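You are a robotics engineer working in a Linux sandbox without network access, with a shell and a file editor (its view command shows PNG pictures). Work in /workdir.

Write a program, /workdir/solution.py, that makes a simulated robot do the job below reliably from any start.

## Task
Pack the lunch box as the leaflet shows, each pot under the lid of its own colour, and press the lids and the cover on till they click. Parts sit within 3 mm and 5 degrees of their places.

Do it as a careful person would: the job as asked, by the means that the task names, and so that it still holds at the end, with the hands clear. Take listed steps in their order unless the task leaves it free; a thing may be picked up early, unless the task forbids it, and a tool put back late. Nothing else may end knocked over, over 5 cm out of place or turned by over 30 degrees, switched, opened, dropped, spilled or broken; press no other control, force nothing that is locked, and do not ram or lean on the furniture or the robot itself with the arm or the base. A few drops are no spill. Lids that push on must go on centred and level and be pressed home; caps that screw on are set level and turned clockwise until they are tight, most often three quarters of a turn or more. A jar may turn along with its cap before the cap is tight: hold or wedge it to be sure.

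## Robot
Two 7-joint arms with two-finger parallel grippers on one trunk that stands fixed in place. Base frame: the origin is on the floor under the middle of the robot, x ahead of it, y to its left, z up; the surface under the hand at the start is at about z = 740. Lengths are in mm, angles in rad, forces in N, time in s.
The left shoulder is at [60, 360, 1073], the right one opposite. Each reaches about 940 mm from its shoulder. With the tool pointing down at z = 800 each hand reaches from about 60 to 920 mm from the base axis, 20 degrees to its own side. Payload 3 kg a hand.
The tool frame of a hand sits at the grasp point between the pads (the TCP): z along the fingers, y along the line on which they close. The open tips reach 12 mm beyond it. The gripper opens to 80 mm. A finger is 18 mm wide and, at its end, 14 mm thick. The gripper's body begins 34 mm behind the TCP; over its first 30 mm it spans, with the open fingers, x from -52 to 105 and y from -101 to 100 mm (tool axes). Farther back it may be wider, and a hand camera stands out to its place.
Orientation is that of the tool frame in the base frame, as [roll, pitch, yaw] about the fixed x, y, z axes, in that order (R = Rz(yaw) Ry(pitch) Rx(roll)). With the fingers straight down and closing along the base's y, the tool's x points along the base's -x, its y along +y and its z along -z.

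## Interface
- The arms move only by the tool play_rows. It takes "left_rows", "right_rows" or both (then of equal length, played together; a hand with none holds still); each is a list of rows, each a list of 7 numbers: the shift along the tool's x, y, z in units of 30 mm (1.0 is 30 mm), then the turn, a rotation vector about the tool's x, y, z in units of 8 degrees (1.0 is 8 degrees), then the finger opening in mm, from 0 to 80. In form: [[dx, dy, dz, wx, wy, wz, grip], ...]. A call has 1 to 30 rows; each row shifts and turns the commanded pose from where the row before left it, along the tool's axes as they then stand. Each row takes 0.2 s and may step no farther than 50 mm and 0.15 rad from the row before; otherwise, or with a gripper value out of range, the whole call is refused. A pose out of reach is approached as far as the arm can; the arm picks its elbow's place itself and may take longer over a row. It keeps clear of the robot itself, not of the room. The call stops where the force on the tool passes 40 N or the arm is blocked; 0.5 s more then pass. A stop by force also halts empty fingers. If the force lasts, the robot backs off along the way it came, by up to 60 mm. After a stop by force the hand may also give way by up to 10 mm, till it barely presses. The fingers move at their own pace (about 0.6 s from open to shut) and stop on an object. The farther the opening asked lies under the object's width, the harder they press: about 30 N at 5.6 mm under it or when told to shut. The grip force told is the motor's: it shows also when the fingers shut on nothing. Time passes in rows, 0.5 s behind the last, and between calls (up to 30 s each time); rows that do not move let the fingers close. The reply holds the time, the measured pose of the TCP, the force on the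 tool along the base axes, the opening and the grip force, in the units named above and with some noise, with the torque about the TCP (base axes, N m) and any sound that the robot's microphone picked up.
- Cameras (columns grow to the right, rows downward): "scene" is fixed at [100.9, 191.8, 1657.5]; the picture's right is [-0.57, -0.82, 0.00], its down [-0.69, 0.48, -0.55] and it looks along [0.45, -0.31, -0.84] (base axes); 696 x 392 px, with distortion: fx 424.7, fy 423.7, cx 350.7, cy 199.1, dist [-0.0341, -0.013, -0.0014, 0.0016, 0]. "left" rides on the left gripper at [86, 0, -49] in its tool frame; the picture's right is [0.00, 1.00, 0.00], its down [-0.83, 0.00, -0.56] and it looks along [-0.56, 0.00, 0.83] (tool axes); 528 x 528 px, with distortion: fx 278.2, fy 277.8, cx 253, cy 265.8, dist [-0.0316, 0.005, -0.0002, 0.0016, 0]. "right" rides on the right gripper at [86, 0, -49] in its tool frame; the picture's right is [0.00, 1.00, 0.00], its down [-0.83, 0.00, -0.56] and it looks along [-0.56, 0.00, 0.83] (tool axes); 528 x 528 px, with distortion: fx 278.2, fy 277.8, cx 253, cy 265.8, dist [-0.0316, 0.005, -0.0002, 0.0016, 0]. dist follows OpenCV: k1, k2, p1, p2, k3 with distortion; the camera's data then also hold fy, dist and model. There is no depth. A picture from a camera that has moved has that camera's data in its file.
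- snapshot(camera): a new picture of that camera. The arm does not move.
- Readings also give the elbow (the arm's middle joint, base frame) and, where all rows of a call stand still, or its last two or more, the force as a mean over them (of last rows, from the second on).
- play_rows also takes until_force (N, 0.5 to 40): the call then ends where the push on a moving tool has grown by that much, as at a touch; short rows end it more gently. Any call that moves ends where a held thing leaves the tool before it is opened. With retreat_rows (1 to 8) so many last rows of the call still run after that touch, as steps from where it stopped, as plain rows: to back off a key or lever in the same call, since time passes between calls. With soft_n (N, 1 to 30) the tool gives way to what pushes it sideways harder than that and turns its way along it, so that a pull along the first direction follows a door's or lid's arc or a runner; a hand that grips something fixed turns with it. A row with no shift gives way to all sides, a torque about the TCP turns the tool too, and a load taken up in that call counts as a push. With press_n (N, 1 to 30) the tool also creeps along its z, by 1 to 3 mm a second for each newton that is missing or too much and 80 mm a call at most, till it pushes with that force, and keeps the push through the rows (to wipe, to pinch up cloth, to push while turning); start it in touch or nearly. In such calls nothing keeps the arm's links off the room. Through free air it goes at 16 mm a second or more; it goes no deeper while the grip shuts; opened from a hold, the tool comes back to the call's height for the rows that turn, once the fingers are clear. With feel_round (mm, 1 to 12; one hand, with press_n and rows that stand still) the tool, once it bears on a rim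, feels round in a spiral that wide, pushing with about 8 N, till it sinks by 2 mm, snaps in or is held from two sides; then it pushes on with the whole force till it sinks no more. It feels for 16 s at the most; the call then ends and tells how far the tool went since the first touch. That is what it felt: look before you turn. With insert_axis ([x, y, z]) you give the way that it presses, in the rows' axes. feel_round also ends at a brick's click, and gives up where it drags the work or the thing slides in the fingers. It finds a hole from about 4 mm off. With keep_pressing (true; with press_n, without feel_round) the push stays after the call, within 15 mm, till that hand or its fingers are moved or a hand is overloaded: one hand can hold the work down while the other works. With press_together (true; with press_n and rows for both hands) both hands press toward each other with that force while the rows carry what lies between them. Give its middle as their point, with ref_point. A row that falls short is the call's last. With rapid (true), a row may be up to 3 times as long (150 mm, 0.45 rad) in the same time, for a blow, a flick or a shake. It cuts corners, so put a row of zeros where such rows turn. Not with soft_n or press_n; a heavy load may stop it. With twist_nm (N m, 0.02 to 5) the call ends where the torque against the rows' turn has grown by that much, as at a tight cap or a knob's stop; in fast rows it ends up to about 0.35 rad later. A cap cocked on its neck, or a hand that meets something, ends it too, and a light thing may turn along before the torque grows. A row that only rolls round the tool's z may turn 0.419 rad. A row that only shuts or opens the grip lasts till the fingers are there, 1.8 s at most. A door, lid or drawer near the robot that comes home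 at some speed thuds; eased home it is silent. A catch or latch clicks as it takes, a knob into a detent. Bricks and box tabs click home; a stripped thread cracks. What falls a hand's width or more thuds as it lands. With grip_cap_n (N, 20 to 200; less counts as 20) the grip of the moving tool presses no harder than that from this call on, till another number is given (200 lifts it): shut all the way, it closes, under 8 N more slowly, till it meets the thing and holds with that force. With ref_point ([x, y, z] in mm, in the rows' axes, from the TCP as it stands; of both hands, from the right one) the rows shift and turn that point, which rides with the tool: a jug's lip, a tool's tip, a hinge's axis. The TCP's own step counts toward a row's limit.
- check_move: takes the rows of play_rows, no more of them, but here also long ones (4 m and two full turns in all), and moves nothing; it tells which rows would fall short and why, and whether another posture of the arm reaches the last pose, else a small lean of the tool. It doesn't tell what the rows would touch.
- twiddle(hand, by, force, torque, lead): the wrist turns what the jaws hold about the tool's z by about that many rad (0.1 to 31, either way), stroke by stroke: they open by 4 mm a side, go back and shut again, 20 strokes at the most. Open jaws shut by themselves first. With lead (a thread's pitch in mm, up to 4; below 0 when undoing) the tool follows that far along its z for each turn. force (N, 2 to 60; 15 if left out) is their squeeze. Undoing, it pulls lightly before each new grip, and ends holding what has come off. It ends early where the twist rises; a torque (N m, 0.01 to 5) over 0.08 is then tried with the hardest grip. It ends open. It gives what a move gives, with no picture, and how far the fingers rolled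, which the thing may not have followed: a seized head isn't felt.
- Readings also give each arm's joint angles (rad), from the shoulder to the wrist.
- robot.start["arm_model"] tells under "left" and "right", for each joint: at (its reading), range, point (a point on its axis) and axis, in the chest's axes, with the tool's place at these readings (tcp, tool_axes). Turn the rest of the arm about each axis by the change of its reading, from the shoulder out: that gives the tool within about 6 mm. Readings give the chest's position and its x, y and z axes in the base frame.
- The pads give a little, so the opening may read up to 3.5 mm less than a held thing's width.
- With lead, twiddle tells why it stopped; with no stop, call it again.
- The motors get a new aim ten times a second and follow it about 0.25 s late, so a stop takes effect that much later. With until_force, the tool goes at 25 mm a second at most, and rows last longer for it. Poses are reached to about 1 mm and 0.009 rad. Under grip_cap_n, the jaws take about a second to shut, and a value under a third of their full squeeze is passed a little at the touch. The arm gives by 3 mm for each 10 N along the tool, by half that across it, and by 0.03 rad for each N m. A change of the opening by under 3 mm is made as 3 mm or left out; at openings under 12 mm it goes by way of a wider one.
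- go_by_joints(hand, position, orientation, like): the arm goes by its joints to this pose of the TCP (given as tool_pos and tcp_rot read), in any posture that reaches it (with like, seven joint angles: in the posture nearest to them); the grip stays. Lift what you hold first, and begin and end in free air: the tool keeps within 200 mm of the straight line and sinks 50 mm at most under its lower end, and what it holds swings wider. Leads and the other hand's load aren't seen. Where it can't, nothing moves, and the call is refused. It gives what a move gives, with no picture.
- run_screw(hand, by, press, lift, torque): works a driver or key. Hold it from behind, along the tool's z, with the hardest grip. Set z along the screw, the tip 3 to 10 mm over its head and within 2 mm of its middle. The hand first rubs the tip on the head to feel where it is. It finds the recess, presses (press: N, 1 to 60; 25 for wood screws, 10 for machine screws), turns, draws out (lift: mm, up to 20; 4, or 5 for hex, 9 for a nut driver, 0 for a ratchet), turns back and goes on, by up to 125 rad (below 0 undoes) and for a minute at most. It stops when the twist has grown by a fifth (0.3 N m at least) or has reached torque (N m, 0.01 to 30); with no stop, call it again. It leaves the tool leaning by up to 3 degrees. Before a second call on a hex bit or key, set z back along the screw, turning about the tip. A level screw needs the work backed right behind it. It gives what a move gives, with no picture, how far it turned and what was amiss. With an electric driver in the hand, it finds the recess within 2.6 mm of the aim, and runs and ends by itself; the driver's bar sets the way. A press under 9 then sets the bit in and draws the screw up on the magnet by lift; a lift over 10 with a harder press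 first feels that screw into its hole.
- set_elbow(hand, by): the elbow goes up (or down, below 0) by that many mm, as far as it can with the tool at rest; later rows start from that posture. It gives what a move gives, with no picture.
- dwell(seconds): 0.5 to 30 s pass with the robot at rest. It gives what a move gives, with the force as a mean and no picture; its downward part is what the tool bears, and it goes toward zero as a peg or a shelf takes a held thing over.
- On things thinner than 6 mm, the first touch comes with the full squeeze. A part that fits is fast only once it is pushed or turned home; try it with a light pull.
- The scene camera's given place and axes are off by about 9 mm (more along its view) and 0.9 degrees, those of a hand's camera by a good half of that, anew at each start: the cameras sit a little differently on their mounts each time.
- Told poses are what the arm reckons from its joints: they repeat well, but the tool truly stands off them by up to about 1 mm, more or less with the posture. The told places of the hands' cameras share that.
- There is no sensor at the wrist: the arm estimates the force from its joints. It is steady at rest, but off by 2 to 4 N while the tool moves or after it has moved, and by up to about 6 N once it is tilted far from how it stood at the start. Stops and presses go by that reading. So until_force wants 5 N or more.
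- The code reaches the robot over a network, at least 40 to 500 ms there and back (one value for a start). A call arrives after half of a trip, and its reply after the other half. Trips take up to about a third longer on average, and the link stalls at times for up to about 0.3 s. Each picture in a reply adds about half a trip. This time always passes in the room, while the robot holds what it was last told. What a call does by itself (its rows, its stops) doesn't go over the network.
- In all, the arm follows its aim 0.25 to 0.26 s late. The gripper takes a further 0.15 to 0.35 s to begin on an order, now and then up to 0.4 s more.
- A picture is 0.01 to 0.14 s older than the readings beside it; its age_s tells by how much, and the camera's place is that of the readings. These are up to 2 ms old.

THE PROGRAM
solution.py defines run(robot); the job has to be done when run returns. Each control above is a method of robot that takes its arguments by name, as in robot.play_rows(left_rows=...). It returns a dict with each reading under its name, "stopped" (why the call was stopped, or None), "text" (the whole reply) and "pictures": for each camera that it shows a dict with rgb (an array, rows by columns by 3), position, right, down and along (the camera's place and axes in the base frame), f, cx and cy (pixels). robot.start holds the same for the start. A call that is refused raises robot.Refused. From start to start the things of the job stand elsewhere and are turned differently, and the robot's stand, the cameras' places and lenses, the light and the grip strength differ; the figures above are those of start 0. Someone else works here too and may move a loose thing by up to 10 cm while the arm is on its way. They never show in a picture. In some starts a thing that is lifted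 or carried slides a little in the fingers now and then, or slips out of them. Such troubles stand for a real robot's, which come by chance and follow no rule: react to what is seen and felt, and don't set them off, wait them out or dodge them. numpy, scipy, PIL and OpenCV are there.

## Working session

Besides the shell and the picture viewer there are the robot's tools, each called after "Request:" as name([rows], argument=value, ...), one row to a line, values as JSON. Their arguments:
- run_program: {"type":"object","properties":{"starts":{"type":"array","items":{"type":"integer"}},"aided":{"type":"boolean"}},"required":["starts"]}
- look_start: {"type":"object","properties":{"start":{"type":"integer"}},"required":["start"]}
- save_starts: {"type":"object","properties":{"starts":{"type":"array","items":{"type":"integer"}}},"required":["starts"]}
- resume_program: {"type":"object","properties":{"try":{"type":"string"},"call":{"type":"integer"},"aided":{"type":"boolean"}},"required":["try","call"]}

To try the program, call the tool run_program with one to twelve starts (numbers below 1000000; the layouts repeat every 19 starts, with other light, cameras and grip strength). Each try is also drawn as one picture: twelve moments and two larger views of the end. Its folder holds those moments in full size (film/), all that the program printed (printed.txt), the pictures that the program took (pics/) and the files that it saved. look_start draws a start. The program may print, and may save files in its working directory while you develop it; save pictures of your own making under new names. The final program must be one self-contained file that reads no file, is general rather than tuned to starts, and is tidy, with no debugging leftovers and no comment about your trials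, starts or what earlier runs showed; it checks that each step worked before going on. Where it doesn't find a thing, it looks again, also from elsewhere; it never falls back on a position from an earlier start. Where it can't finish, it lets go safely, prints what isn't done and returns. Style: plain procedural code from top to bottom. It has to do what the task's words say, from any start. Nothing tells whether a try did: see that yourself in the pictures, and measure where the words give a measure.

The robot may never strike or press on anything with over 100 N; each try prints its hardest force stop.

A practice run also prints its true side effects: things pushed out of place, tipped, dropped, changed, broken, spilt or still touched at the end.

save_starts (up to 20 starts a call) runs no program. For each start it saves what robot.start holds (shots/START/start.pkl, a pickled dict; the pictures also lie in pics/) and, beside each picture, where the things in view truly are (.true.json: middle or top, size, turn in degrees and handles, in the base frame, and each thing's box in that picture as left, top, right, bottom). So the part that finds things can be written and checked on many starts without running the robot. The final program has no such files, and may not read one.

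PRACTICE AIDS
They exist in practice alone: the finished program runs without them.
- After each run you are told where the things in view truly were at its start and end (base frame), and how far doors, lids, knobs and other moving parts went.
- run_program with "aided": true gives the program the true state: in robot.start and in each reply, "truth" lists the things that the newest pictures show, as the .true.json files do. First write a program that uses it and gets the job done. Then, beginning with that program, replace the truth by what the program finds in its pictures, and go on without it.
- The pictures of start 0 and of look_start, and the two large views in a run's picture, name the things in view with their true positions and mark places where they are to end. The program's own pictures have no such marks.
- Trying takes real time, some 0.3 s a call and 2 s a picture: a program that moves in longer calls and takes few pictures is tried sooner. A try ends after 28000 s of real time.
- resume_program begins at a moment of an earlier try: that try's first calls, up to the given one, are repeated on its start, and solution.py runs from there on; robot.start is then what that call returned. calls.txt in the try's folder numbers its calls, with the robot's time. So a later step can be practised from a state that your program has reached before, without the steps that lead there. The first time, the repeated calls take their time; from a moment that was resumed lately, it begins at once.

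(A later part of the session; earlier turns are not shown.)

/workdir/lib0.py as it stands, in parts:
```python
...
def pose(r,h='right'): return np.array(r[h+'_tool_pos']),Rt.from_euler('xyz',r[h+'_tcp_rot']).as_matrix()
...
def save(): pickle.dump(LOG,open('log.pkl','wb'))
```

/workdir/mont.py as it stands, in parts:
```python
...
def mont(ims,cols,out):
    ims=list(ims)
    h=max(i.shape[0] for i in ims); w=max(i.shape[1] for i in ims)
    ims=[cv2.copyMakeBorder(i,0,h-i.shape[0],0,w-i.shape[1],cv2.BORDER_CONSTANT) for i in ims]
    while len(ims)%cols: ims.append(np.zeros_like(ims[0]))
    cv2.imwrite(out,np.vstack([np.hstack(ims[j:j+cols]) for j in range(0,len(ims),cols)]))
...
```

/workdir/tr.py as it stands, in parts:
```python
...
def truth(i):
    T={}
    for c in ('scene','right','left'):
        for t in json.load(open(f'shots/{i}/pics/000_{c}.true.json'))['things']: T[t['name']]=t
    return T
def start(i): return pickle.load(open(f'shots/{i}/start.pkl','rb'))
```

View /workdir/view/a.png

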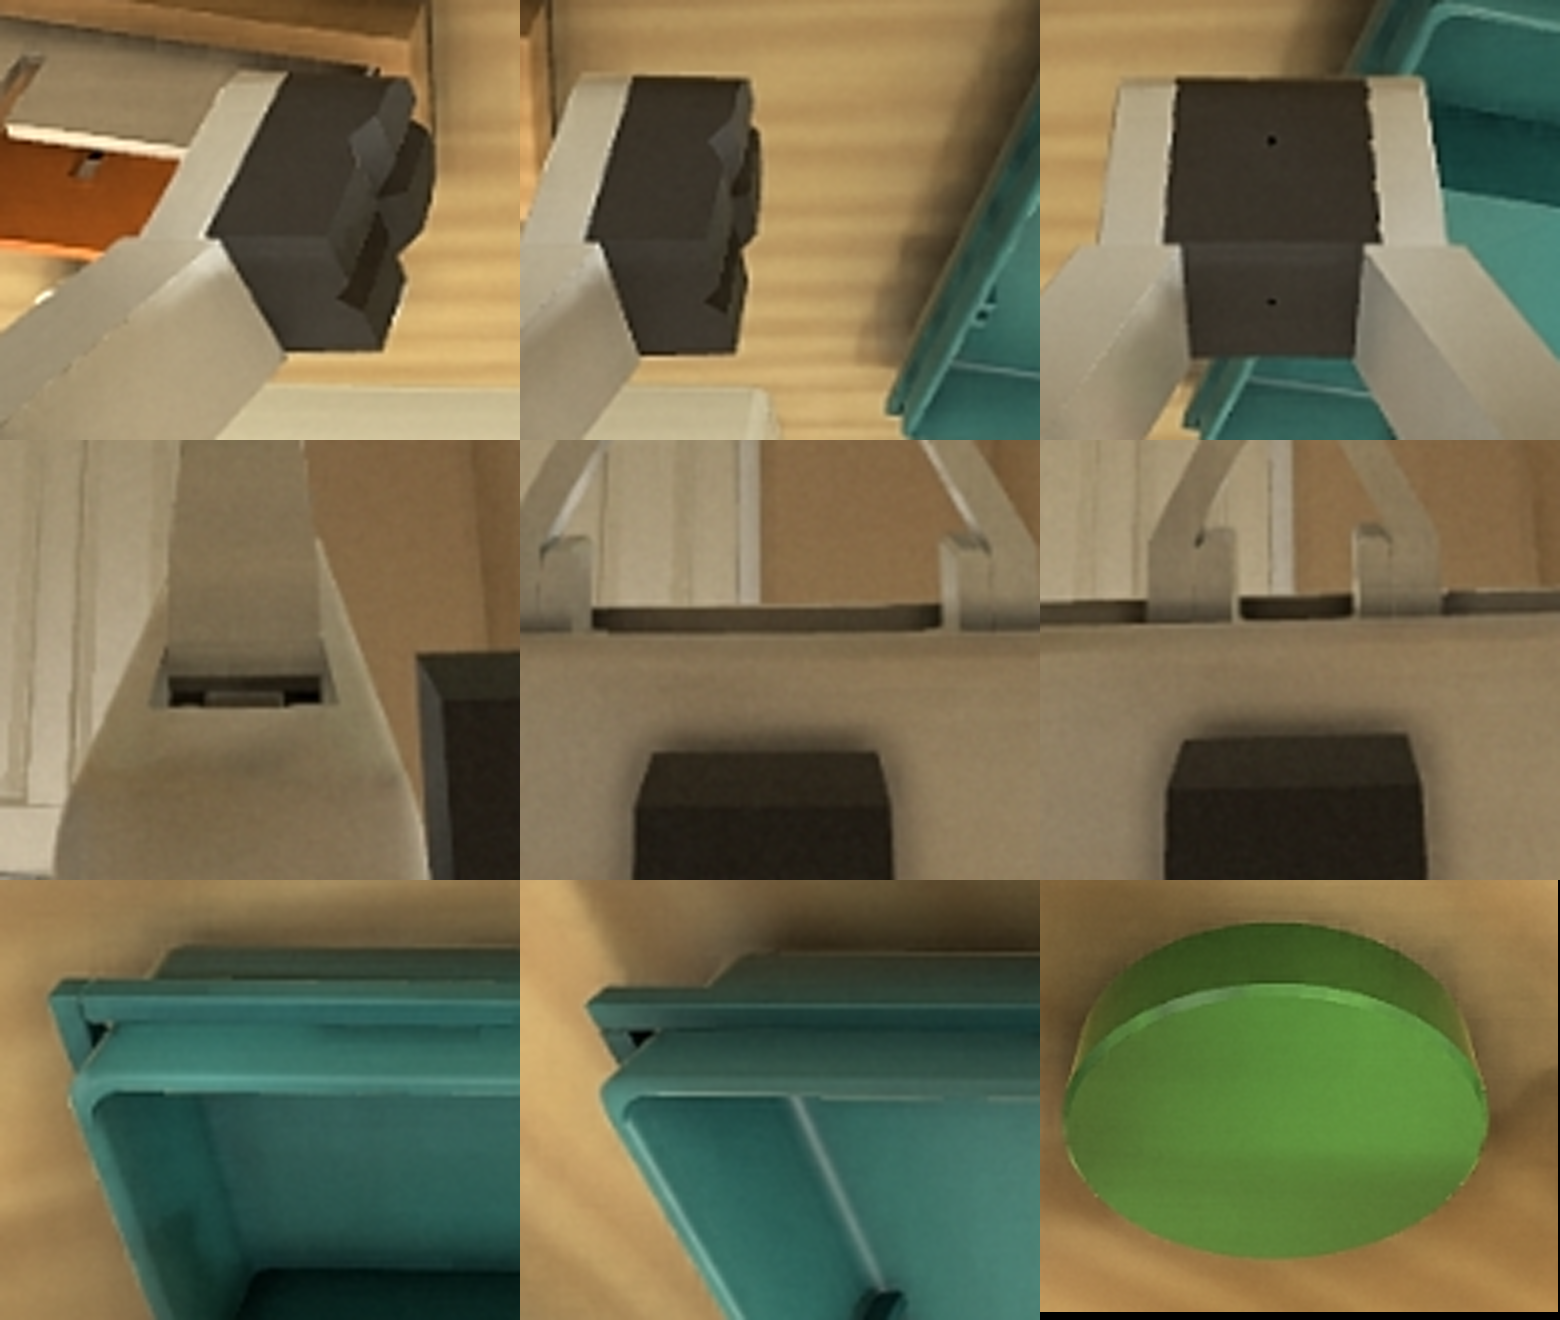

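```bash
cd /workdir; cat > geo.py <<'E'
import numpy as np, cv2, pickle
from scipy.spatial.transform import Rotation as Rt
from scipy.optimize import least_squares
np.set_printoptions(precision=2,suppress=True,linewidth=200)
def campose(v,m):
    R=np.column_stack([v['right'],v['down'],v['along']]); U,_,V=np.linalg.svd(R); R=U@V
    return v['position']+R@m[:3], R@Rt.from_rotvec(np.radians(m[3:6])).as_matrix()
def proj(v,m,P):
    C,R=campose(v,m); q=(np.asarray(P,float)-C)@R; x,y=q[...,0]/q[...,2],q[...,1]/q[...,2]
    k1,k2,p1,p2,k3=v['dist']; e=list(m[6:])+[0]*5
    r=x*x+y*y; g=1+(k1+e[3])*r+k2*r*r
    return np.stack([(v['f']+e[0])*(x*g+2*p1*x*y+p2*(r+2*x*x))+v['cx']+e[1],(v['fy']+e[0])*(y*g+p1*(r+2*y*y)+2*p2*x*y)+v['cy']+e[2]],-1)
def rays(v,m,uv):
    e=list(m[6:])+[0]*5
    K=np.array([[v['f']+e[0],0,v['cx']+e[1]],[0,v['fy']+e[0],v['cy']+e[2]],[0,0,1]]); d=np.array(v['dist'],float); d[0]+=e[3]
    n=cv2.undistortPoints(np.array(uv,float).reshape(-1,1,2),K,d)[:,0]
    C,R=campose(v,m); D=np.c_[n,np.ones(len(n))]@R.T
    return C,D/np.linalg.norm(D,axis=1)[:,None]
def onz(v,m,uv,z):
    C,D=rays(v,m,uv); return C+D*((z-C[2])/D[:,2])[:,None]
E
cat > ba.py <<'E'
from geo import *
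import sys
L=[v for v in pickle.load(open(sys.argv[1]+'/log.pkl','rb')) if v['hand']=='right']
sift=cv2.SIFT_create(1500,contrastThreshold=0.02,enable_precise_upscale=True)
F=[]
for v in L:
    g=cv2.cvtColor(v['rgb'],cv2.COLOR_RGB2GRAY); mk=np.full(g.shape,255,np.uint8); mk[490:]=0; mk[340:,:170]=0; mk[340:,340:]=0
    if v['read']['right_gripper_width']<75: mk[340:]=0
    k,d=sift.detectAndCompute(g,mk); F.append((np.array([a.pt for a in k]),d))
m0=np.zeros(6); M=[]
def epi(m,i,j,a,b):
    C1,D1=rays(L[i],m,a); C2,D2=rays(L[j],m,b); n=np.cross(D1,D2); s=np.linalg.norm(n,axis=1)
    t1=np.einsum('ij,ij->i',np.cross(C2-C1,D2),n)/s**2; t2=np.einsum('ij,ij->i',np.cross(C2-C1,D1),n)/s**2
    return (n@(C2-C1))/s/np.hypot(t1,t2)*278,C1+D1*t1[:,None],np.minimum(t1,t2),s
bf=cv2.BFMatcher()
for i in range(len(L)):
    for j in range(i):
        if F[i][1] is None or F[j][1] is None or np.linalg.norm(L[i]['position']-L[j]['position'])<20: continue
        g=[a for a,b in bf.knnMatch(F[i][1],F[j][1],2) if a.distance<0.65*b.distance]
        if not g: continue
        a=F[i][0][[x.queryIdx for x in g]]; b=F[j][0][[x.trainIdx for x in g]]
        e,P,t,s=epi(m0,i,j,a,b); ok=(abs(e)<10)&(t>50)&(P[:,2]>715)&(P[:,2]<1000)&(s>0.05)
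        if ok.sum()>3: M.append((i,j,a[ok],b[ok]))
print(len(M),sum(len(x[2]) for x in M))
for n in (6,10):
    m=np.zeros(n)
    for fs in (2,0.4):
        r=least_squares(lambda m:np.concatenate([epi(m,*x)[0] for x in M]),m,loss='cauchy',f_scale=fs,diff_step=None,x_scale=[1,1,1,.1,.1,.1,1,1,1,.01][:n]); m=r.x
    print(list(np.round(m,3)),np.median(abs(r.fun)),np.sqrt(np.diag(np.linalg.inv(r.jac.T@r.jac)))*0.4)
E
time python3 ba.py runs/004_start8
```

```text
44 371
[np.float64(-0.722), np.float64(-0.011), np.float64(-4.131), np.float64(0.043), np.float64(0.36), np.float64(-0.214)] 0.5039744740950132 [0.24 0.31 0.55 0.05 0.07 0.09]
[np.float64(-0.422), np.float64(0.107), np.float64(-5.315), np.float64(0.04), np.float64(0.597), np.float64(-0.175), np.float64(0.856), np.float64(1.726), np.float64(-0.073), np.float64(-0.001)] 0.4963220631169492 [0.25 0.33 0.85 0.13 0.16 0.09 0.61 0.83 0.76 0.  ]
real	0m4.735s
user	0m5.202s
sys	0m0.425s
```

```bash
cd /workdir; cat > col.py <<'E'
from geo import *; from tr import *
m=np.zeros(6)
names={'lunch box':(743,8),'ice pack':(768,5),'red lid':(752,12),'yellow lid':(752,12),'green lid':(752,12),'blue lid':(752,12),'lunch box cover':(797,2)}
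def hsv(c):
    h=cv2.cvtColor(np.float32(c).reshape(1,1,3)/255,cv2.COLOR_RGB2HSV)[0,0]; return '%3d,%2d,%2d'%(h[0],h[1]*99,h[2]*99)
print('    wood      finger   ',*['%-9s'%n[-9:] for n in names])
for i in range(19):
    T=truth(i); s=start(i); v=s['pictures']['right']; im=v['rgb']; out=[]
    wood=np.median(im[20:300,150:500].reshape(-1,3),0)
    for n,(z,r) in names.items():
        c=T[n]['centre']; P=np.array([[c[0]+a,c[1]+b,z] for a in(-r,0,r) for b in (-r,0,r)]); uv=proj(v,m,P).round().astype(int)
        if (uv<0).any() or (uv>527).any() or (uv[:,1]>340).any(): out.append(' '*9); continue
        out.append(hsv(np.median(im[uv[:,1],uv[:,0]],0)))
    print('%2d'%i,hsv(wood),hsv(np.median(im[440:455,40:60].reshape(-1,3),0)),*out)
E
python3 col.py
```

```text
    wood      finger    lunch box ice pack  red lid   ellow lid green lid blue lid  box cover
 0  37,49,51  42,23,44 161,38,38 191,34,63            42,84,74  99,51,45                    
 1  35,50,53  41,23,51 161,37,36 191,36,58            40,73,75                              
 2  33,44,53  36,17,62 174,44,37             5,72,65                     218,51,46 165,43,30
 3  38,36,54 100, 4,76 171,41,46 198,40,73            44,78,78           218,51,54  54,13,63
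 4  29,50,46  30,28,49 155,28,33 199,34,51   5,75,66  36,75,67  95,52,42 219,39,37 152,28,38
 5  35,47,60  43,15,66 164,38,42 195,36,76            40,72,94  99,53,57            49,14,76
 6  37,48,58  48,21,54 155,36,48                      41,78,85                     159,42,46
 7  36,48,48  54,14,57 161,40,36 192,31,65   7,64,59  42,71,71 103,46,46           158,37,40
 8  34,45,55  42,21,60 158,37,39 195,35,64            42,80,90                     163,41,42
 9  38,43,48  43,21,52 166,37,41 196,36,66   6,58,63  41,69,85           216,48,48 123,11,59
10  35,51,46  47,18,53 157,39,29             7,78,59            98,62,39           159,43,30
11  35,48,59  44,19,68 151,31,39 192,34,65                                                  
12  34,44,45  33, 9,63 168,38,36 200,38,66            37,65,69 100,50,47 219,36,48  47,11,69
13  36,44,54  35,16,62 163,34,33 200,38,66   5,65,69                     216,53,56          
14  36,44,43  46,12,38 169,46,27                                                            
15  36,47,51  49,16,52 157,33,31 195,38,62            41,70,70 101,48,40 217,55,54 154,26,41
16  34,47,45  39,21,47 163,37,29 197,37,64   6,74,64  40,75,69 100,57,46 217,46,46 167,39,38
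17  36,49,56  43,21,64 159,41,33 195,38,67   7,78,69  40,79,67  99,56,53                    
18  35,40,51  55, 8,57 167,41,39             6,71,68  42,68,78                     172,37,43
```

```bash
cd /workdir; cat >> geo.py <<'E'
def prism(lx,ly,z0,z1,r=0.,cx=0.,cy=0.,n=5):
    if r==0: xy=np.array([[1,1],[-1,1],[-1,-1],[1,-1]])*[lx/2,ly/2]
    else:
        xy=np.concatenate([np.array(s)*[lx/2-r,ly/2-r]+r*np.c_[np.cos(a),np.sin(a)] for k,s in enumerate(([1,1],[-1,1],[-1,-1],[1,-1])) for a in [np.linspace(0,np.pi/2,n)+k*np.pi/2]])
    xy=xy+[cx,cy]
    return np.concatenate([np.c_[xy,np.full(len(xy),z)] for z in (z0,z1)])
def cyl(a,z0,z1,b=None,cx=0,cy=0,a0=None,n=48):
    t=np.arange(n)*2*np.pi/n; b=a if b is None else b; k=1 if a0 is None else a0/a
    return np.concatenate([np.c_[cx+s*a*np.cos(t),cy+s*b*np.sin(t),np.full(n,z)] for z,s in ((z0,k),(z1,1))])
def place(S,x,y,yaw,z=740):
    R=Rt.from_euler('z',yaw,degrees=True).as_matrix(); return [V@R.T+[x,y,z] for V in S]
def outline(v,m,S,gap=4):
    C,R=campose(v,m); Q=[(V-C)@R for V in S]; N=[(278*q[:,:2]/q[:,2:]).astype(np.float32) for q in Q]
    H=[cv2.convexHull(n,returnPoints=False)[:,0] for n in N]; off=np.cumsum([0]+[len(V) for V in S]); out=[]
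    for k,(n,h) in enumerate(zip(N,H)):
        a,b=h,np.roll(h,-1); ln=np.linalg.norm(n[b]-n[a],axis=1); cum=np.r_[0,np.cumsum(ln)]
        s=np.arange(gap/2,cum[-1],gap); e=np.searchsorted(cum,s)-1; t=(s-cum[e])/ln[e]
        za,zb=Q[k][a[e],2],Q[k][b[e],2]; p=n[a[e]]+(n[b[e]]-n[a[e]])*t[:,None]; t=t*za/(t*za+(1-t)*zb)
        keep=np.ones(len(s),bool)
        for j,(n2,h2) in enumerate(zip(N,H)):
            if j!=k:
                A=n2[h2]; D=np.roll(A,-1,0)-A; D/=np.linalg.norm(D,axis=1)[:,None]+1e-9
                keep&=(((p[:,None]-A)[...,1]*D[:,0]-(p[:,None]-A)[...,0]*D[:,1]).min(1)<-0.05)
        out.append(np.c_[a[e]+off[k],b[e]+off[k],t][keep])
    o=np.concatenate(out); return o[:,0].astype(int),o[:,1].astype(int),o[:,2:]
def hsv(rgb): return cv2.cvtColor(rgb.astype(np.float32)/255,cv2.COLOR_RGB2HSV)
def band(x,a,b,w): return np.clip(np.minimum(x-a,b-x)/w+.5,0,1)
def cls(rgb,k):
    h,s,v=np.moveaxis(hsv(rgb),-1,0)
    if k=='teal': return band(h,125,186,20)*band(s,.1,2,.1)
    if k=='ice': return band(h,150,212,20)*band(s,.1,2,.1)
    if k=='blue': return band(h,200,260,10)*band(s,.2,2,.1)
    if k=='green': return band(h,68,135,20)*band(s,.3,2,.1)
    if k=='red': return band((h+180)%360,160,198,10)*band(s,.35,2,.1)
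    if k=='yellow': return band(h,33,60,4)*band(s,.64,2,.1)
    if k=='orange': return band(h,10,29,4)*band(s,.66,2,.1)
    if k=='white': return band(s,-1,.33,.1)*band(v,.4,2,.1)
def edges(v,m,S,k,reach,gap=4):
    i,j,t=outline(v,m,S,gap); V=np.concatenate(S); P=V[i]+(V[j]-V[i])*t
    p=proj(v,m,P); d=proj(v,m,P+(V[j]-V[i])*1e-3)-p; d/=np.linalg.norm(d,axis=1)[:,None]; n=np.c_[d[:,1],-d[:,0]]
    s=np.arange(-reach-4,reach+4.1,.5); im=v['rgb'].astype(np.float32)
    pr=0
    for a in (-1,0,1):
        g=(p[:,None]+n[:,None]*s[:,None]+a*d[:,None]).astype(np.float32); pr=pr+cv2.remap(im,g[...,0],g[...,1],cv2.INTER_LINEAR)/3
    c=cls(pr,k); G=np.linalg.norm(pr[:,2:]-pr[:,:-2],axis=2); G=np.pad(G,((0,0),(1,1)))
    step=np.zeros_like(c); step[:,4:-4]=(c[:,:-8]+c[:,1:-7]-c[:,8:]-c[:,7:-1])/2
    peak=(G>=np.roll(G,1,1))&(G>np.roll(G,-1,1))&(abs(s)<=reach)
    sc=peak*step*np.sqrt(G)*np.exp(-.5*(s/reach)**2); b=sc.argmax(1); r=np.arange(len(b)); b=np.clip(b,1,len(s)-2)
    g0,g1,g2=G[r,b-1],G[r,b],G[r,b+1]; o=s[b]+.25*(g0-g2)/np.minimum(g0-2*g1+g2,-1e-6)
    ok=(step[r,b]>.45)&(sc[r,b]>0)&(g1>6)&(p>6).all(1)&(p[:,0]<521)&(p[:,1]<490)&~((p[:,1]>345)&((p[:,0]<165)|(p[:,0]>345)))
    return i[ok],j[ok],t[ok],(p+n*o[:,None])[ok],n[ok]
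def resid(v,m,S,E):
    i,j,t,q,n=E; V=np.concatenate(S); return ((proj(v,m,V[i]+(V[j]-V[i])*t)-q)*n).sum(1)
def draw(v,m,S,k=3,E=None,wire=True,box=None):
    im=cv2.resize(v['rgb'][:,:,::-1].copy(),None,fx=k,fy=k,interpolation=cv2.INTER_CUBIC); al=[]
    for V in S:
        n=len(V)//2; al.append(proj(v,m,V))
        for ring in ((V[:n],V[n:]) if wire else ()):
            P=np.concatenate([np.linspace(a,b,max(2,int(np.linalg.norm(a-b)/1.5)),endpoint=False) for a,b in zip(ring,np.roll(ring,-1,0))])
            for p in (proj(v,m,P)+.5)*k-.5:
                if 0<p[0]<im.shape[1]-1 and 0<p[1]<im.shape[0]-1: im[int(p[1]+.5),int(p[0]+.5)]=(255,0,255)
    if E is not None:
        for p in (E[3]+.5)*k-.5: cv2.circle(im,tuple(np.round(p).astype(int)),1,(0,255,255),-1)
    al=np.concatenate(al); a=np.clip(al.min(0)-12,0,527)*k; b=np.clip(al.max(0)+12,0,527)*k
    if box: a=np.array(box[:2])*k; b=a+np.array(box[2:])*k
    return im[int(a[1]):int(b[1]),int(a[0]):int(b[0])]
E
cat > m1.py <<'E'
from geo import *; from mont import *
L=pickle.load(open('runs/004_start8/log.pkl','rb'))
def boxm(d): return [prism(d[0],d[1],d[2],d[3]),prism(d[4],d[5],0,d[6],5.)]
x=np.r_[-0.7,0,-4.1,0.04,.36,-.2, 568,-135,165, 194,133,15,18,186,125,26, 0, 0.]
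ids=range(16)
def S(x): return place(boxm(x[9:16]),*x[6:9],740+x[17])
for it,reach in enumerate((8,5,3,2,2,2)):
    E=[edges(L[i],x[:6],S(x),'teal',reach) for i in ids]
    def f(x): return np.concatenate([resid(L[i],x[:6],S(x),e)+x[16] for i,e in zip(ids,E)]+[[(x[17])*30]])
    r=least_squares(f,x,loss='cauchy',f_scale=reach/4); x=r.x
    print(x,len(r.fun),np.median(abs(r.fun)))
print([ '%.2f'%np.median(abs(resid(L[i],x[:6],S(x),e)+x[16])) for i,e in zip(ids,E)])
np.save('m8.npy',x[:6])
mont([draw(L[i],x[:6],S(x),3,E[i],box=b) for i,b in ((10,(85,240,260,190)),(12,(10,240,260,190)),(11,(110,40,260,250)),(13,(70,110,260,250)))],2,'view/a.png')
E
time python3 m1.py
```

```text
[   0.2    -0.07   -2.82    0.02    0.05    0.02  567.8  -133.74  164.61  193.2   132.15    7.09   10.37  185.77  124.86   17.78   -0.38    7.04] 3456 0.3956156909093099
[   0.1    -0.11   -2.69    0.01    0.08   -0.01  567.81 -133.72  164.65  193.04  132.15    8.06   10.01  185.66  124.76   17.53   -0.26    7.16] 3552 0.354199954352397
[   0.07    0.03   -2.73    0.04    0.08    0.01  567.82 -133.72  164.64  192.87  132.02    8.94    9.65  185.59  124.78   17.09   -0.02    7.52] 3552 0.2945766115091599
[   0.11    0.14   -2.83    0.05    0.07    0.02  567.82 -133.72  164.62  192.76  131.89    9.24    9.6   185.47  124.71   16.97    0.13    7.71] 3538 0.2889651348405211
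[   0.15    0.15   -2.86    0.05    0.06    0.02  567.82 -133.72  164.62  192.76  131.9     9.29    9.63  185.45  124.69   17.01    0.11    7.73] 3527 0.2828904018666046
[   0.15    0.15   -2.87    0.05    0.06    0.02  567.82 -133.73  164.62  192.77  131.89    9.21    9.64  185.45  124.68   17.03    0.12    7.72] 3524 0.28521219756298316
['0.19', '0.26', '0.17', '0.31', '0.45', '0.21', '0.36', '0.42', '0.30', '0.21', '0.35', '0.29', '0.19', '0.27', '0.29', '0.42']
real	0m3.517s
user	0m6.224s
sys	0m0.115s
```

View /workdir/view/a.png

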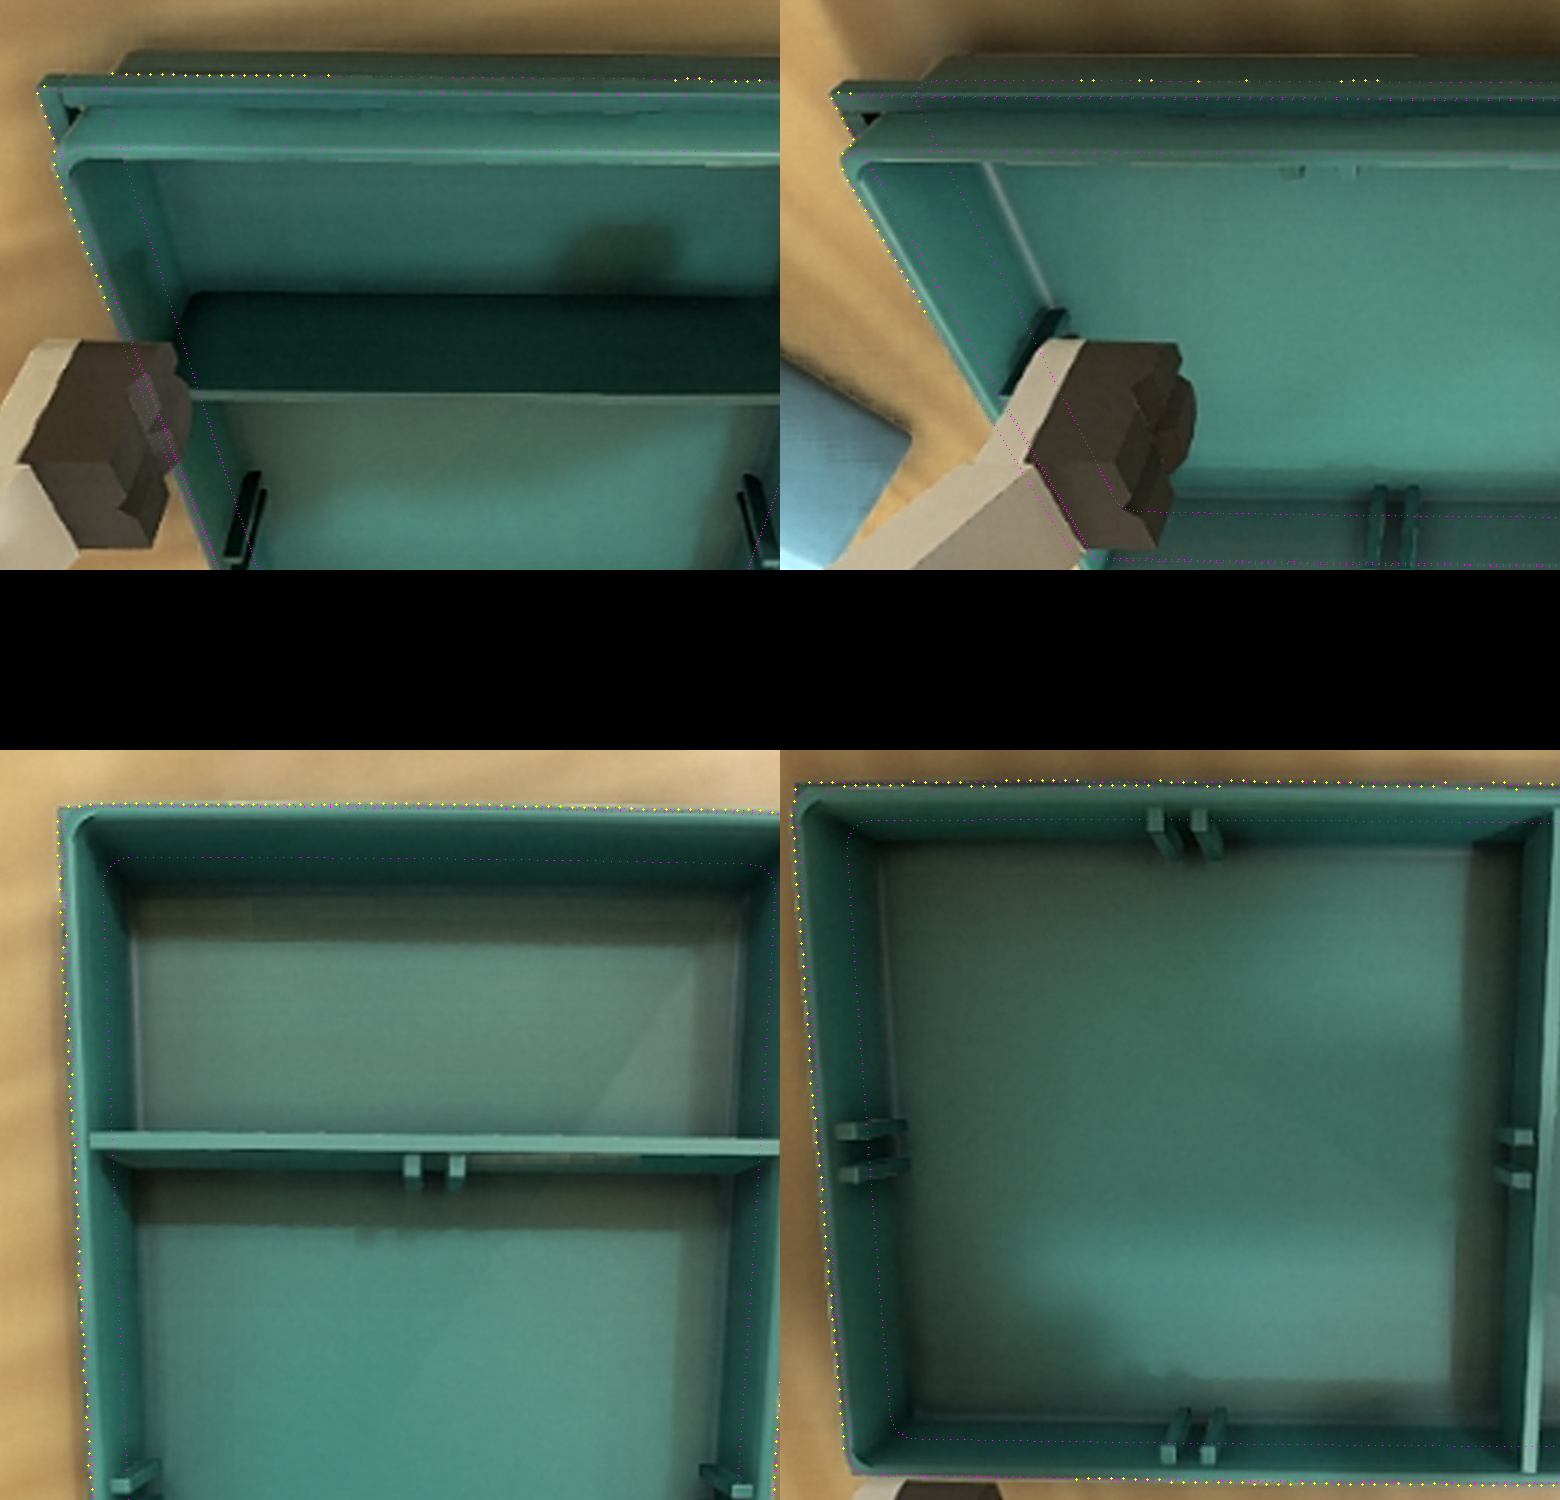

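```bash
cd /workdir; cat > m2.py <<'E'
from geo import *; from mont import *
L=pickle.load(open('runs/004_start8/log.pkl','rb'))
def boxm(d): return [prism(d[0],d[1],d[2],d[3]),prism(d[4],d[5],0,d[6],5.)]
ids=range(16)
for free in ([],[6],[6,7,8,9]):
    x=np.r_[0.15,.15,-2.9,0.05,.06,0,0,0,0,0, 567.8,-133.7,164.6, 193,132,15.5,18,185.5,124.7,25, 0, 0.]
    fr=[0,1,2,3,4,5]+free+list(range(10,22))
    def S(x): return place(boxm(x[13:20]),*x[10:13],740+x[21])
    for it,reach in enumerate((4,3,2,2)):
        E=[edges(L[i],x[:10],S(x),'teal',reach) for i in ids]
        def f(y):
            z=x.copy(); z[fr]=y; return np.concatenate([resid(L[i],z[:10],S(z),e)+z[20] for i,e in zip(ids,E)]+[[z[21]*5]])
        r=least_squares(f,x[fr],loss='cauchy',f_scale=reach/4,x_scale='jac'); x[fr]=r.x
    print(x,len(r.fun),np.median(abs(r.fun)))
    if free!=[]: continue
    for i,e in zip(ids,E):
        def f(y):
            z=x.copy(); z[10:13]+=y[:3]; z[21]+=y[3]; return resid(L[i],z[:10],S(z),e)+z[20]
        r=least_squares(f,np.zeros(4),loss='cauchy',f_scale=.5); print(i,r.x,'%.2f'%np.median(abs(r.fun)),L[i]['read']['right_joint angles'])
E
time python3 m2.py
```

```text
[   0.14    0.14   -2.8     0.05    0.06    0.03    0.      0.      0.      0.    567.82 -133.73  164.61  192.68  131.83   17.02   17.34  185.43  124.72   24.68    0.13    0.  ] 3429 0.2836869596343966
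0 [ 0.    0.02  0.06 -0.09] 0.17 [0.433, 0.374, -0.016, 2.199, 0.01, 0.574, 1.981]
1 [ 0.11  0.   -0.06 -0.19] 0.21 [0.211, 0.379, 0.201, 2.204, -0.138, 0.565, 0.777]
2 [-0.02 -0.06 -0.05  0.03] 0.16 [0.075, 0.398, 0.332, 2.197, -0.236, 0.574, 0.054]
3 [-0.11  0.02 -0.01  0.11] 0.23 [-0.065, 0.421, 0.468, 2.192, -0.33, 0.595, -0.665]
4 [ 0.27 -0.06  0.04 -0.42] 0.23 [-0.229, 0.468, 0.63, 2.182, -0.464, 0.625, -1.358]
5 [ 0.04  0.14 -0.07  0.18] 0.18 [-0.354, 0.52, 0.757, 2.171, -0.595, 0.661, -2.058]
6 [-0.08  0.18 -0.01  0.69] 0.24 [-0.499, 0.332, 0.939, 2.166, -0.368, 0.815, -2.208]
7 [-0.46  0.3   0.05 -0.89] 0.25 [-0.25, 0.251, 0.679, 2.178, -0.222, 0.778, -0.738]
8 [-0.04  0.06 -0.07  0.46] 0.17 [-0.037, 0.22, 0.461, 2.175, -0.143, 0.778, 0.78]
9 [-0.14  0.08 -0.1   0.1 ] 0.20 [0.117, 0.204, 0.304, 2.183, -0.089, 0.766, 2.053]
10 [ 0.4  -0.55 -0.18 -0.25] 0.19 [0.024, 0.433, 0.428, 2.367, -0.449, 0.412, 1.089]
11 [-0.14 -0.21  0.03 -0.19] 0.24 [-0.176, 0.747, 0.555, 1.724, -0.143, 1.134, 0.667]
12 [-0.16 -0.44  0.12  0.07] 0.29 [-0.398, 0.585, 0.686, 2.239, -0.744, 0.546, -0.438]
13 [-0.08  0.03  0.03 -0.11] 0.26 [0.014, 0.733, 0.628, 1.772, -0.742, 1.232, -0.302]
14 [-0.08 -0.1   0.01  0.18] 0.06 [-0.469, 0.894, 0.866, 1.885, -0.93, 0.831, -1.981]
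15 [-0.09 -0.24 -0.03  0.01] 0.28 [-0.36, 0.489, 0.805, 2.344, -1.527, 0.578, -1.166]
[   0.13    0.25   -3.52    0.07    0.07    0.03    0.95    0.      0.      0.    567.83 -133.71  164.61  193.25  132.4    16.88   17.43  185.87  125.18   24.88   -0.22    0.  ] 3415 0.26941314809868866
[   0.06    0.04   -4.61    0.38    0.11    0.02   -0.53    0.11   -2.47    0.    567.82 -133.71  164.63  195.    133.56   17.15   17.72  187.1   126.01   25.55   -0.17    0.  ] 3431 0.2563659170901554
real	0m8.213s
user	0m15.109s
sys	0m0.068s
```

```bash
cd /workdir; cat >> geo.py <<'E'
def rect(v,m,o,ex,ey,w,h,res=.25):
    a=np.arange(-w/2,w/2,res); b=np.arange(h/2,-h/2,-res)
    P=np.array(o,float)+a[None,:,None]*np.array(ex)+b[:,None,None]*np.array(ey)
    uv=proj(v,m,P).astype(np.float32); return cv2.remap(v['rgb'][:,:,::-1].copy(),uv[...,0],uv[...,1],cv2.INTER_CUBIC)
def ticks(im,w,h,res,x0=0,y0=0,step=10):
    im=im.copy()
    for x in np.arange(np.ceil((x0-w/2)/step)*step,x0+w/2,step):
        u=int(round((x-x0+w/2)/res)); im[::4,min(u,im.shape[1]-1)]=(255,0,255); cv2.putText(im,'%d'%x,(u+2,10),0,.35,(255,255,255))
    for y in np.arange(np.ceil((y0-h/2)/step)*step,y0+h/2,step):
        u=int(round((h/2-(y-y0))/res)); im[min(u,im.shape[0]-1),::4]=(255,0,255); cv2.putText(im,'%d'%y,(2,u-2),0,.35,(255,255,255))
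    return im
def axes(yaw):
    R=Rt.from_euler('z',yaw,degrees=True).as_matrix(); return R[:,0],R[:,1],R[:,2]
E
cat > m3.py <<'E'
from geo import *; from mont import *
L=pickle.load(open('runs/004_start8/log.pkl','rb'))
def boxm(d): return [prism(194,133,d[0],d[1]),prism(187,126,0,d[2],5.)]
ids=range(16)
x=np.r_[0.15,.15,-2.9,0.05,.06,0, 567.8,-133.7,164.6, 15.5,18,25, 0]
def S(x): return place(boxm(x[9:12]),*x[6:9],740)
for it,reach in enumerate((4,3,2,2)):
    E=[edges(L[i],x[:6],S(x),'teal',reach) for i in ids]
    r=least_squares(lambda z:np.concatenate([resid(L[i],z[:6],S(z),e)+z[12] for i,e in zip(ids,E)]),x,loss='cauchy',f_scale=reach/4,x_scale='jac'); x=r.x
print(x,len(r.fun),np.median(abs(r.fun))); m=x[:6]; np.save('m8.npy',m)
ex,ey,ez=axes(x[8]); o=np.array([x[6],x[7],740])
ims=[ticks(rect(L[i],m,o+ez*25.5,ex,ey,200,140,.25),200,140,.25) for i in (11,13)]
# side views: inner faces of walls
ims+=[ticks(rect(L[12],m,o+ez*13-ey*56.5,ex,ez,200,40,.25),200,40,.25,0,13),ticks(rect(L[12],m,o+ez*13+ey*66.5,ex,ez,200,40,.25),200,40,.25,0,13)]
cv2.imwrite('view/a.png',np.vstack([np.hstack(ims[:2]),np.hstack(ims[2:])]))
# profiles
for i in (11,13,15):
    g=rect(L[i],m,o+ez*25.5,ex,ey,200,140,.1).astype(float)[...,1]
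    def pk(p,x0,s):
        d=np.gradient(cv2.GaussianBlur(p[None],(0,0),2)[0]); k=[j for j in range(1,len(d)-1) if abs(d[j])>abs(d[j-1]) and abs(d[j])>=abs(d[j+1]) and abs(d[j])>1.0]
        return ' '.join('%.1f%s'%(x0+s*j*.1,'+-'[int(d[j]<0)]) for j in k)
    print(i,'x@y=30',pk(g[350:450].mean(0),-100,1)); print('  y@x=10',pk(g[:,1050:1150].mean(1),70,-1))
    print('  ribs x@y=58',pk(g[112:128,600:900].mean(0),-40,1),'| y=-58',pk(g[1272:1288,600:900].mean(0),-40,1))
    print('  ribs y@x=-88.5',pk(g[600:800,107:123].mean(1),10,-1),'| x=35.5',pk(g[600:800,1347:1363].mean(1),10,-1))
E
time python3 m3.py
```

```text
[  -0.06    0.33   -3.72    0.09    0.12    0.01  567.83 -133.71  164.66   16.56   17.53   24.8    -0.29] 3435 0.2864037228868986
11 x@y=30 -92.7- -91.5+ -90.5- -76.6+ -75.6- 24.8- 34.5+ 37.1- 37.8+ 38.6- 40.4- 70.0- 71.4- 72.5- 78.4- 90.7+ 91.5+ 92.9+ 93.5-
  y@x=10 65.9- 63.7- 62.9+ 60.6- 51.6+ -42.9- -51.6- -58.0+ -59.7+ -61.8-
  ribs x@y=58 -32.4- -30.9+ -28.0- -27.3+ -24.8- -24.4- -23.3+ -20.6- | y=-58 -31.1+ -28.2- -27.4+ -23.3+ -22.3- -21.5+ -20.7-
  ribs y@x=-88.5 5.6+ 3.0- -2.0+ -4.9- | x=35.5 5.7+ 2.9- 1.8+ -2.2+ -3.0- -3.9+ -4.8- -6.0+
13 x@y=30 -93.3+ -92.5- -90.7- -78.2+ -77.2- 22.9- 32.9+ 37.6+ 40.3- 70.2- 76.9- 91.3+ 92.7+ 93.4-
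  y@x=10 68.0- 66.9- 65.8- 63.8- 63.1+ 60.5- 53.0+ -41.6- -50.4- -60.2+
  ribs x@y=58 -31.1+ -28.5- -27.7+ -23.7+ -21.1- -20.1+ | y=-58 -31.5+ -29.3+ -28.6- -27.8+ -23.8+ -21.9+ -21.1-
  ribs y@x=-88.5 5.5+ 2.8- -2.3+ -4.9- | x=35.5 5.5+ 2.9- -2.2+ -5.0-
15 x@y=30 -94.8- -93.2+ -91.7+ -90.8- -80.7+ -79.6+ -78.8- 37.7+ 40.2- 68.9- 75.1- 90.6+ 91.3+ 92.2+ 92.8+
  y@x=10 63.3+ 60.8- -43.1- -51.8- -60.1+ -61.6- -62.7+
  ribs x@y=58 -32.5- -31.7+ -29.0- -24.1+ -21.0- | y=-58 -31.4+ -28.7- -24.0+ -22.1+ -21.3-
  ribs y@x=-88.5 6.6- 5.8+ 2.6- -2.3+ -4.9- | x=35.5 5.4+ 2.9- -2.1+ -4.8-
real	0m3.192s
user	0m4.699s
sys	0m0.512s
```

View /workdir/view/a.png

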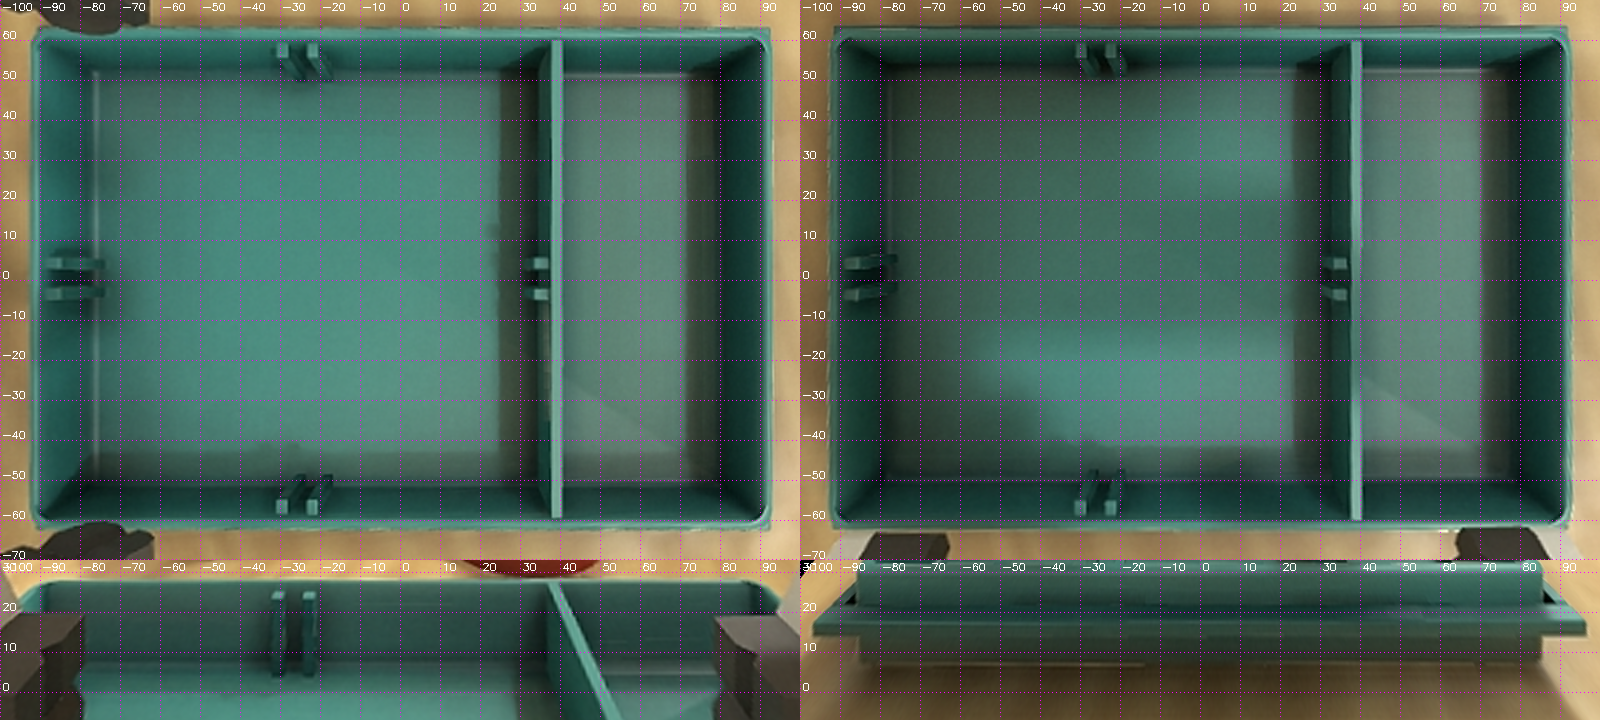

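```bash
cd /workdir; cat > m4.py <<'E'
from geo import *; from mont import *
L=pickle.load(open('runs/004_start8/log.pkl','rb')); m=np.load('m8.npy')
out=[]
def fit(name,model,x,ids,k,show,reaches=(6,4,3,2,2),prior=.05):
    x=np.array(x,float); x0=x.copy()
    def S(x): return place(model(x[3:]),*x[:3])
    for reach in reaches:
        E=[edges(L[i],m,S(x),k,reach,2) for i in ids]
        r=least_squares(lambda z:np.concatenate([resid(L[i],m,S(z),e) for i,e in zip(ids,E)]+[(z-x0)*prior]),x,loss='cauchy',f_scale=reach/4); x=r.x
    print(name,x,len(r.fun),'%.2f'%np.median(abs(r.fun)))
    for i in show:
        im=draw(L[i],m,S(x),3,E[ids.index(i)]); s=min(1,390/im.shape[1],390/im.shape[0]); out.append(up(im,s) if s<1 else im)
    return x
fit('pot',lambda d:[cyl(d[0],0,d[2],a0=d[1])],[678,7,0,24.5,23.5,42],[30,31,1,2,3,7,8],'yellow',[30,31])
fit('lid',lambda d:[cyl(d[0],0,d[1])],[334,-18,0,28,12],[33,34],'green',[34])
fit('lid',lambda d:[cyl(d[0],0,d[1])],[563,23,0,28,12],[32,2,3,4,5,7,8,13,15],'red',[])
xi=fit('ice',lambda d:[prism(d[0],d[1],d[2],d[3],d[4])],[752,-176,17,47,116,1,33,4],[26,27,28,29,9,8],'ice',[26])
xs=fit('spoon',lambda d:[prism(d[0],d[1],0,d[2],cy=-50+d[1]/2),cyl(d[3],d[4],d[5],d[6],cy=d[7],a0=d[8])],[606,-370,-175,12,66,12,14.5,3,13,17.5,32.5,10],[19,20,21,25,16],'white',[19,20,21,25])
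xh=fit('handle',lambda d:[prism(d[0],d[1],d[2],d[3])],[732,-357,-90,70,12,43,57],[22,23,24,25,20,21],'teal',[22,23,25])
xo=fit('orange',lambda d:[prism(d[0],d[1],12,d[2])],[532,-371,-101,119,4,36],[16,17,20,21,19],'orange',[16])
xw=fit('white',lambda d:[prism(d[0],d[1],12,d[2])],[491,-363,-101,127,4,36],[16,17],'white',[])
mont(out,4,'view/a.png')
o=lambda x,z:np.array([x[0],x[1],740+z])
ex,ey,ez=axes(xi[2]); a=[ticks(rect(L[26],m,o(xi,34),ey,-ex,130,70,.25),130,70,.25),ticks(rect(L[27],m,o(xi,20)+ex*17.5,ey,ez,130,70,.25),130,70,.25,0,20)]
ex,ey,ez=axes(xs[2]); a+=[ticks(rect(L[19],m,o(xs,12),ey,-ex,130,70,.25),130,70,.25)]
ex,ey,ez=axes(xw[2]); a+=[ticks(rect(L[18],m,o(xw,20)-ey*2,ex,ez,130,70,.25),130,70,.25,0,20)]
ex,ey,ez=axes(xh[2]); a+=[ticks(rect(L[25],m,o(xh,25)-ey*66.5+ex*45,ex,ez,130,70,.25),130,70,.25,45,25)]
v=L[39]; from lib0 import pose
p,R=pose(v['read']); a+=[ticks(rect(v,m,p+R[:,0]*8.8,R[:,1],-R[:,2],65,35,.125),65,35,.125,step=5)]
mont(a,3,'view/b.png')
E
time python3 m4.py
```

```text
pot [677.8    6.89  -0.24  24.56  23.94  39.92] 783 0.45
lid [333.03 -19.21  -0.35  27.23  11.73] 360 0.19
lid [562.41  23.09   0.29  27.71  11.02] 826 0.28
ice [ 751.53 -175.89   16.66   46.06  114.65    3.61   31.94    2.5 ] 1131 0.46
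spoon [ 605.86 -370.79 -174.98   11.18   63.2    11.31   14.54    3.28    9.79   18.91   30.18    9.73] 1043 0.35
handle [ 731.69 -357.66  -89.92   68.5    13.41   39.96   55.68] 697 0.37
orange [ 531.71 -371.24 -101.46  117.68    5.17   34.98] 981 0.44
white [ 490.29 -363.31 -101.11  127.23    2.4    37.14] 467 0.08
real	0m3.254s
user	0m4.063s
sys	0m0.193s
```

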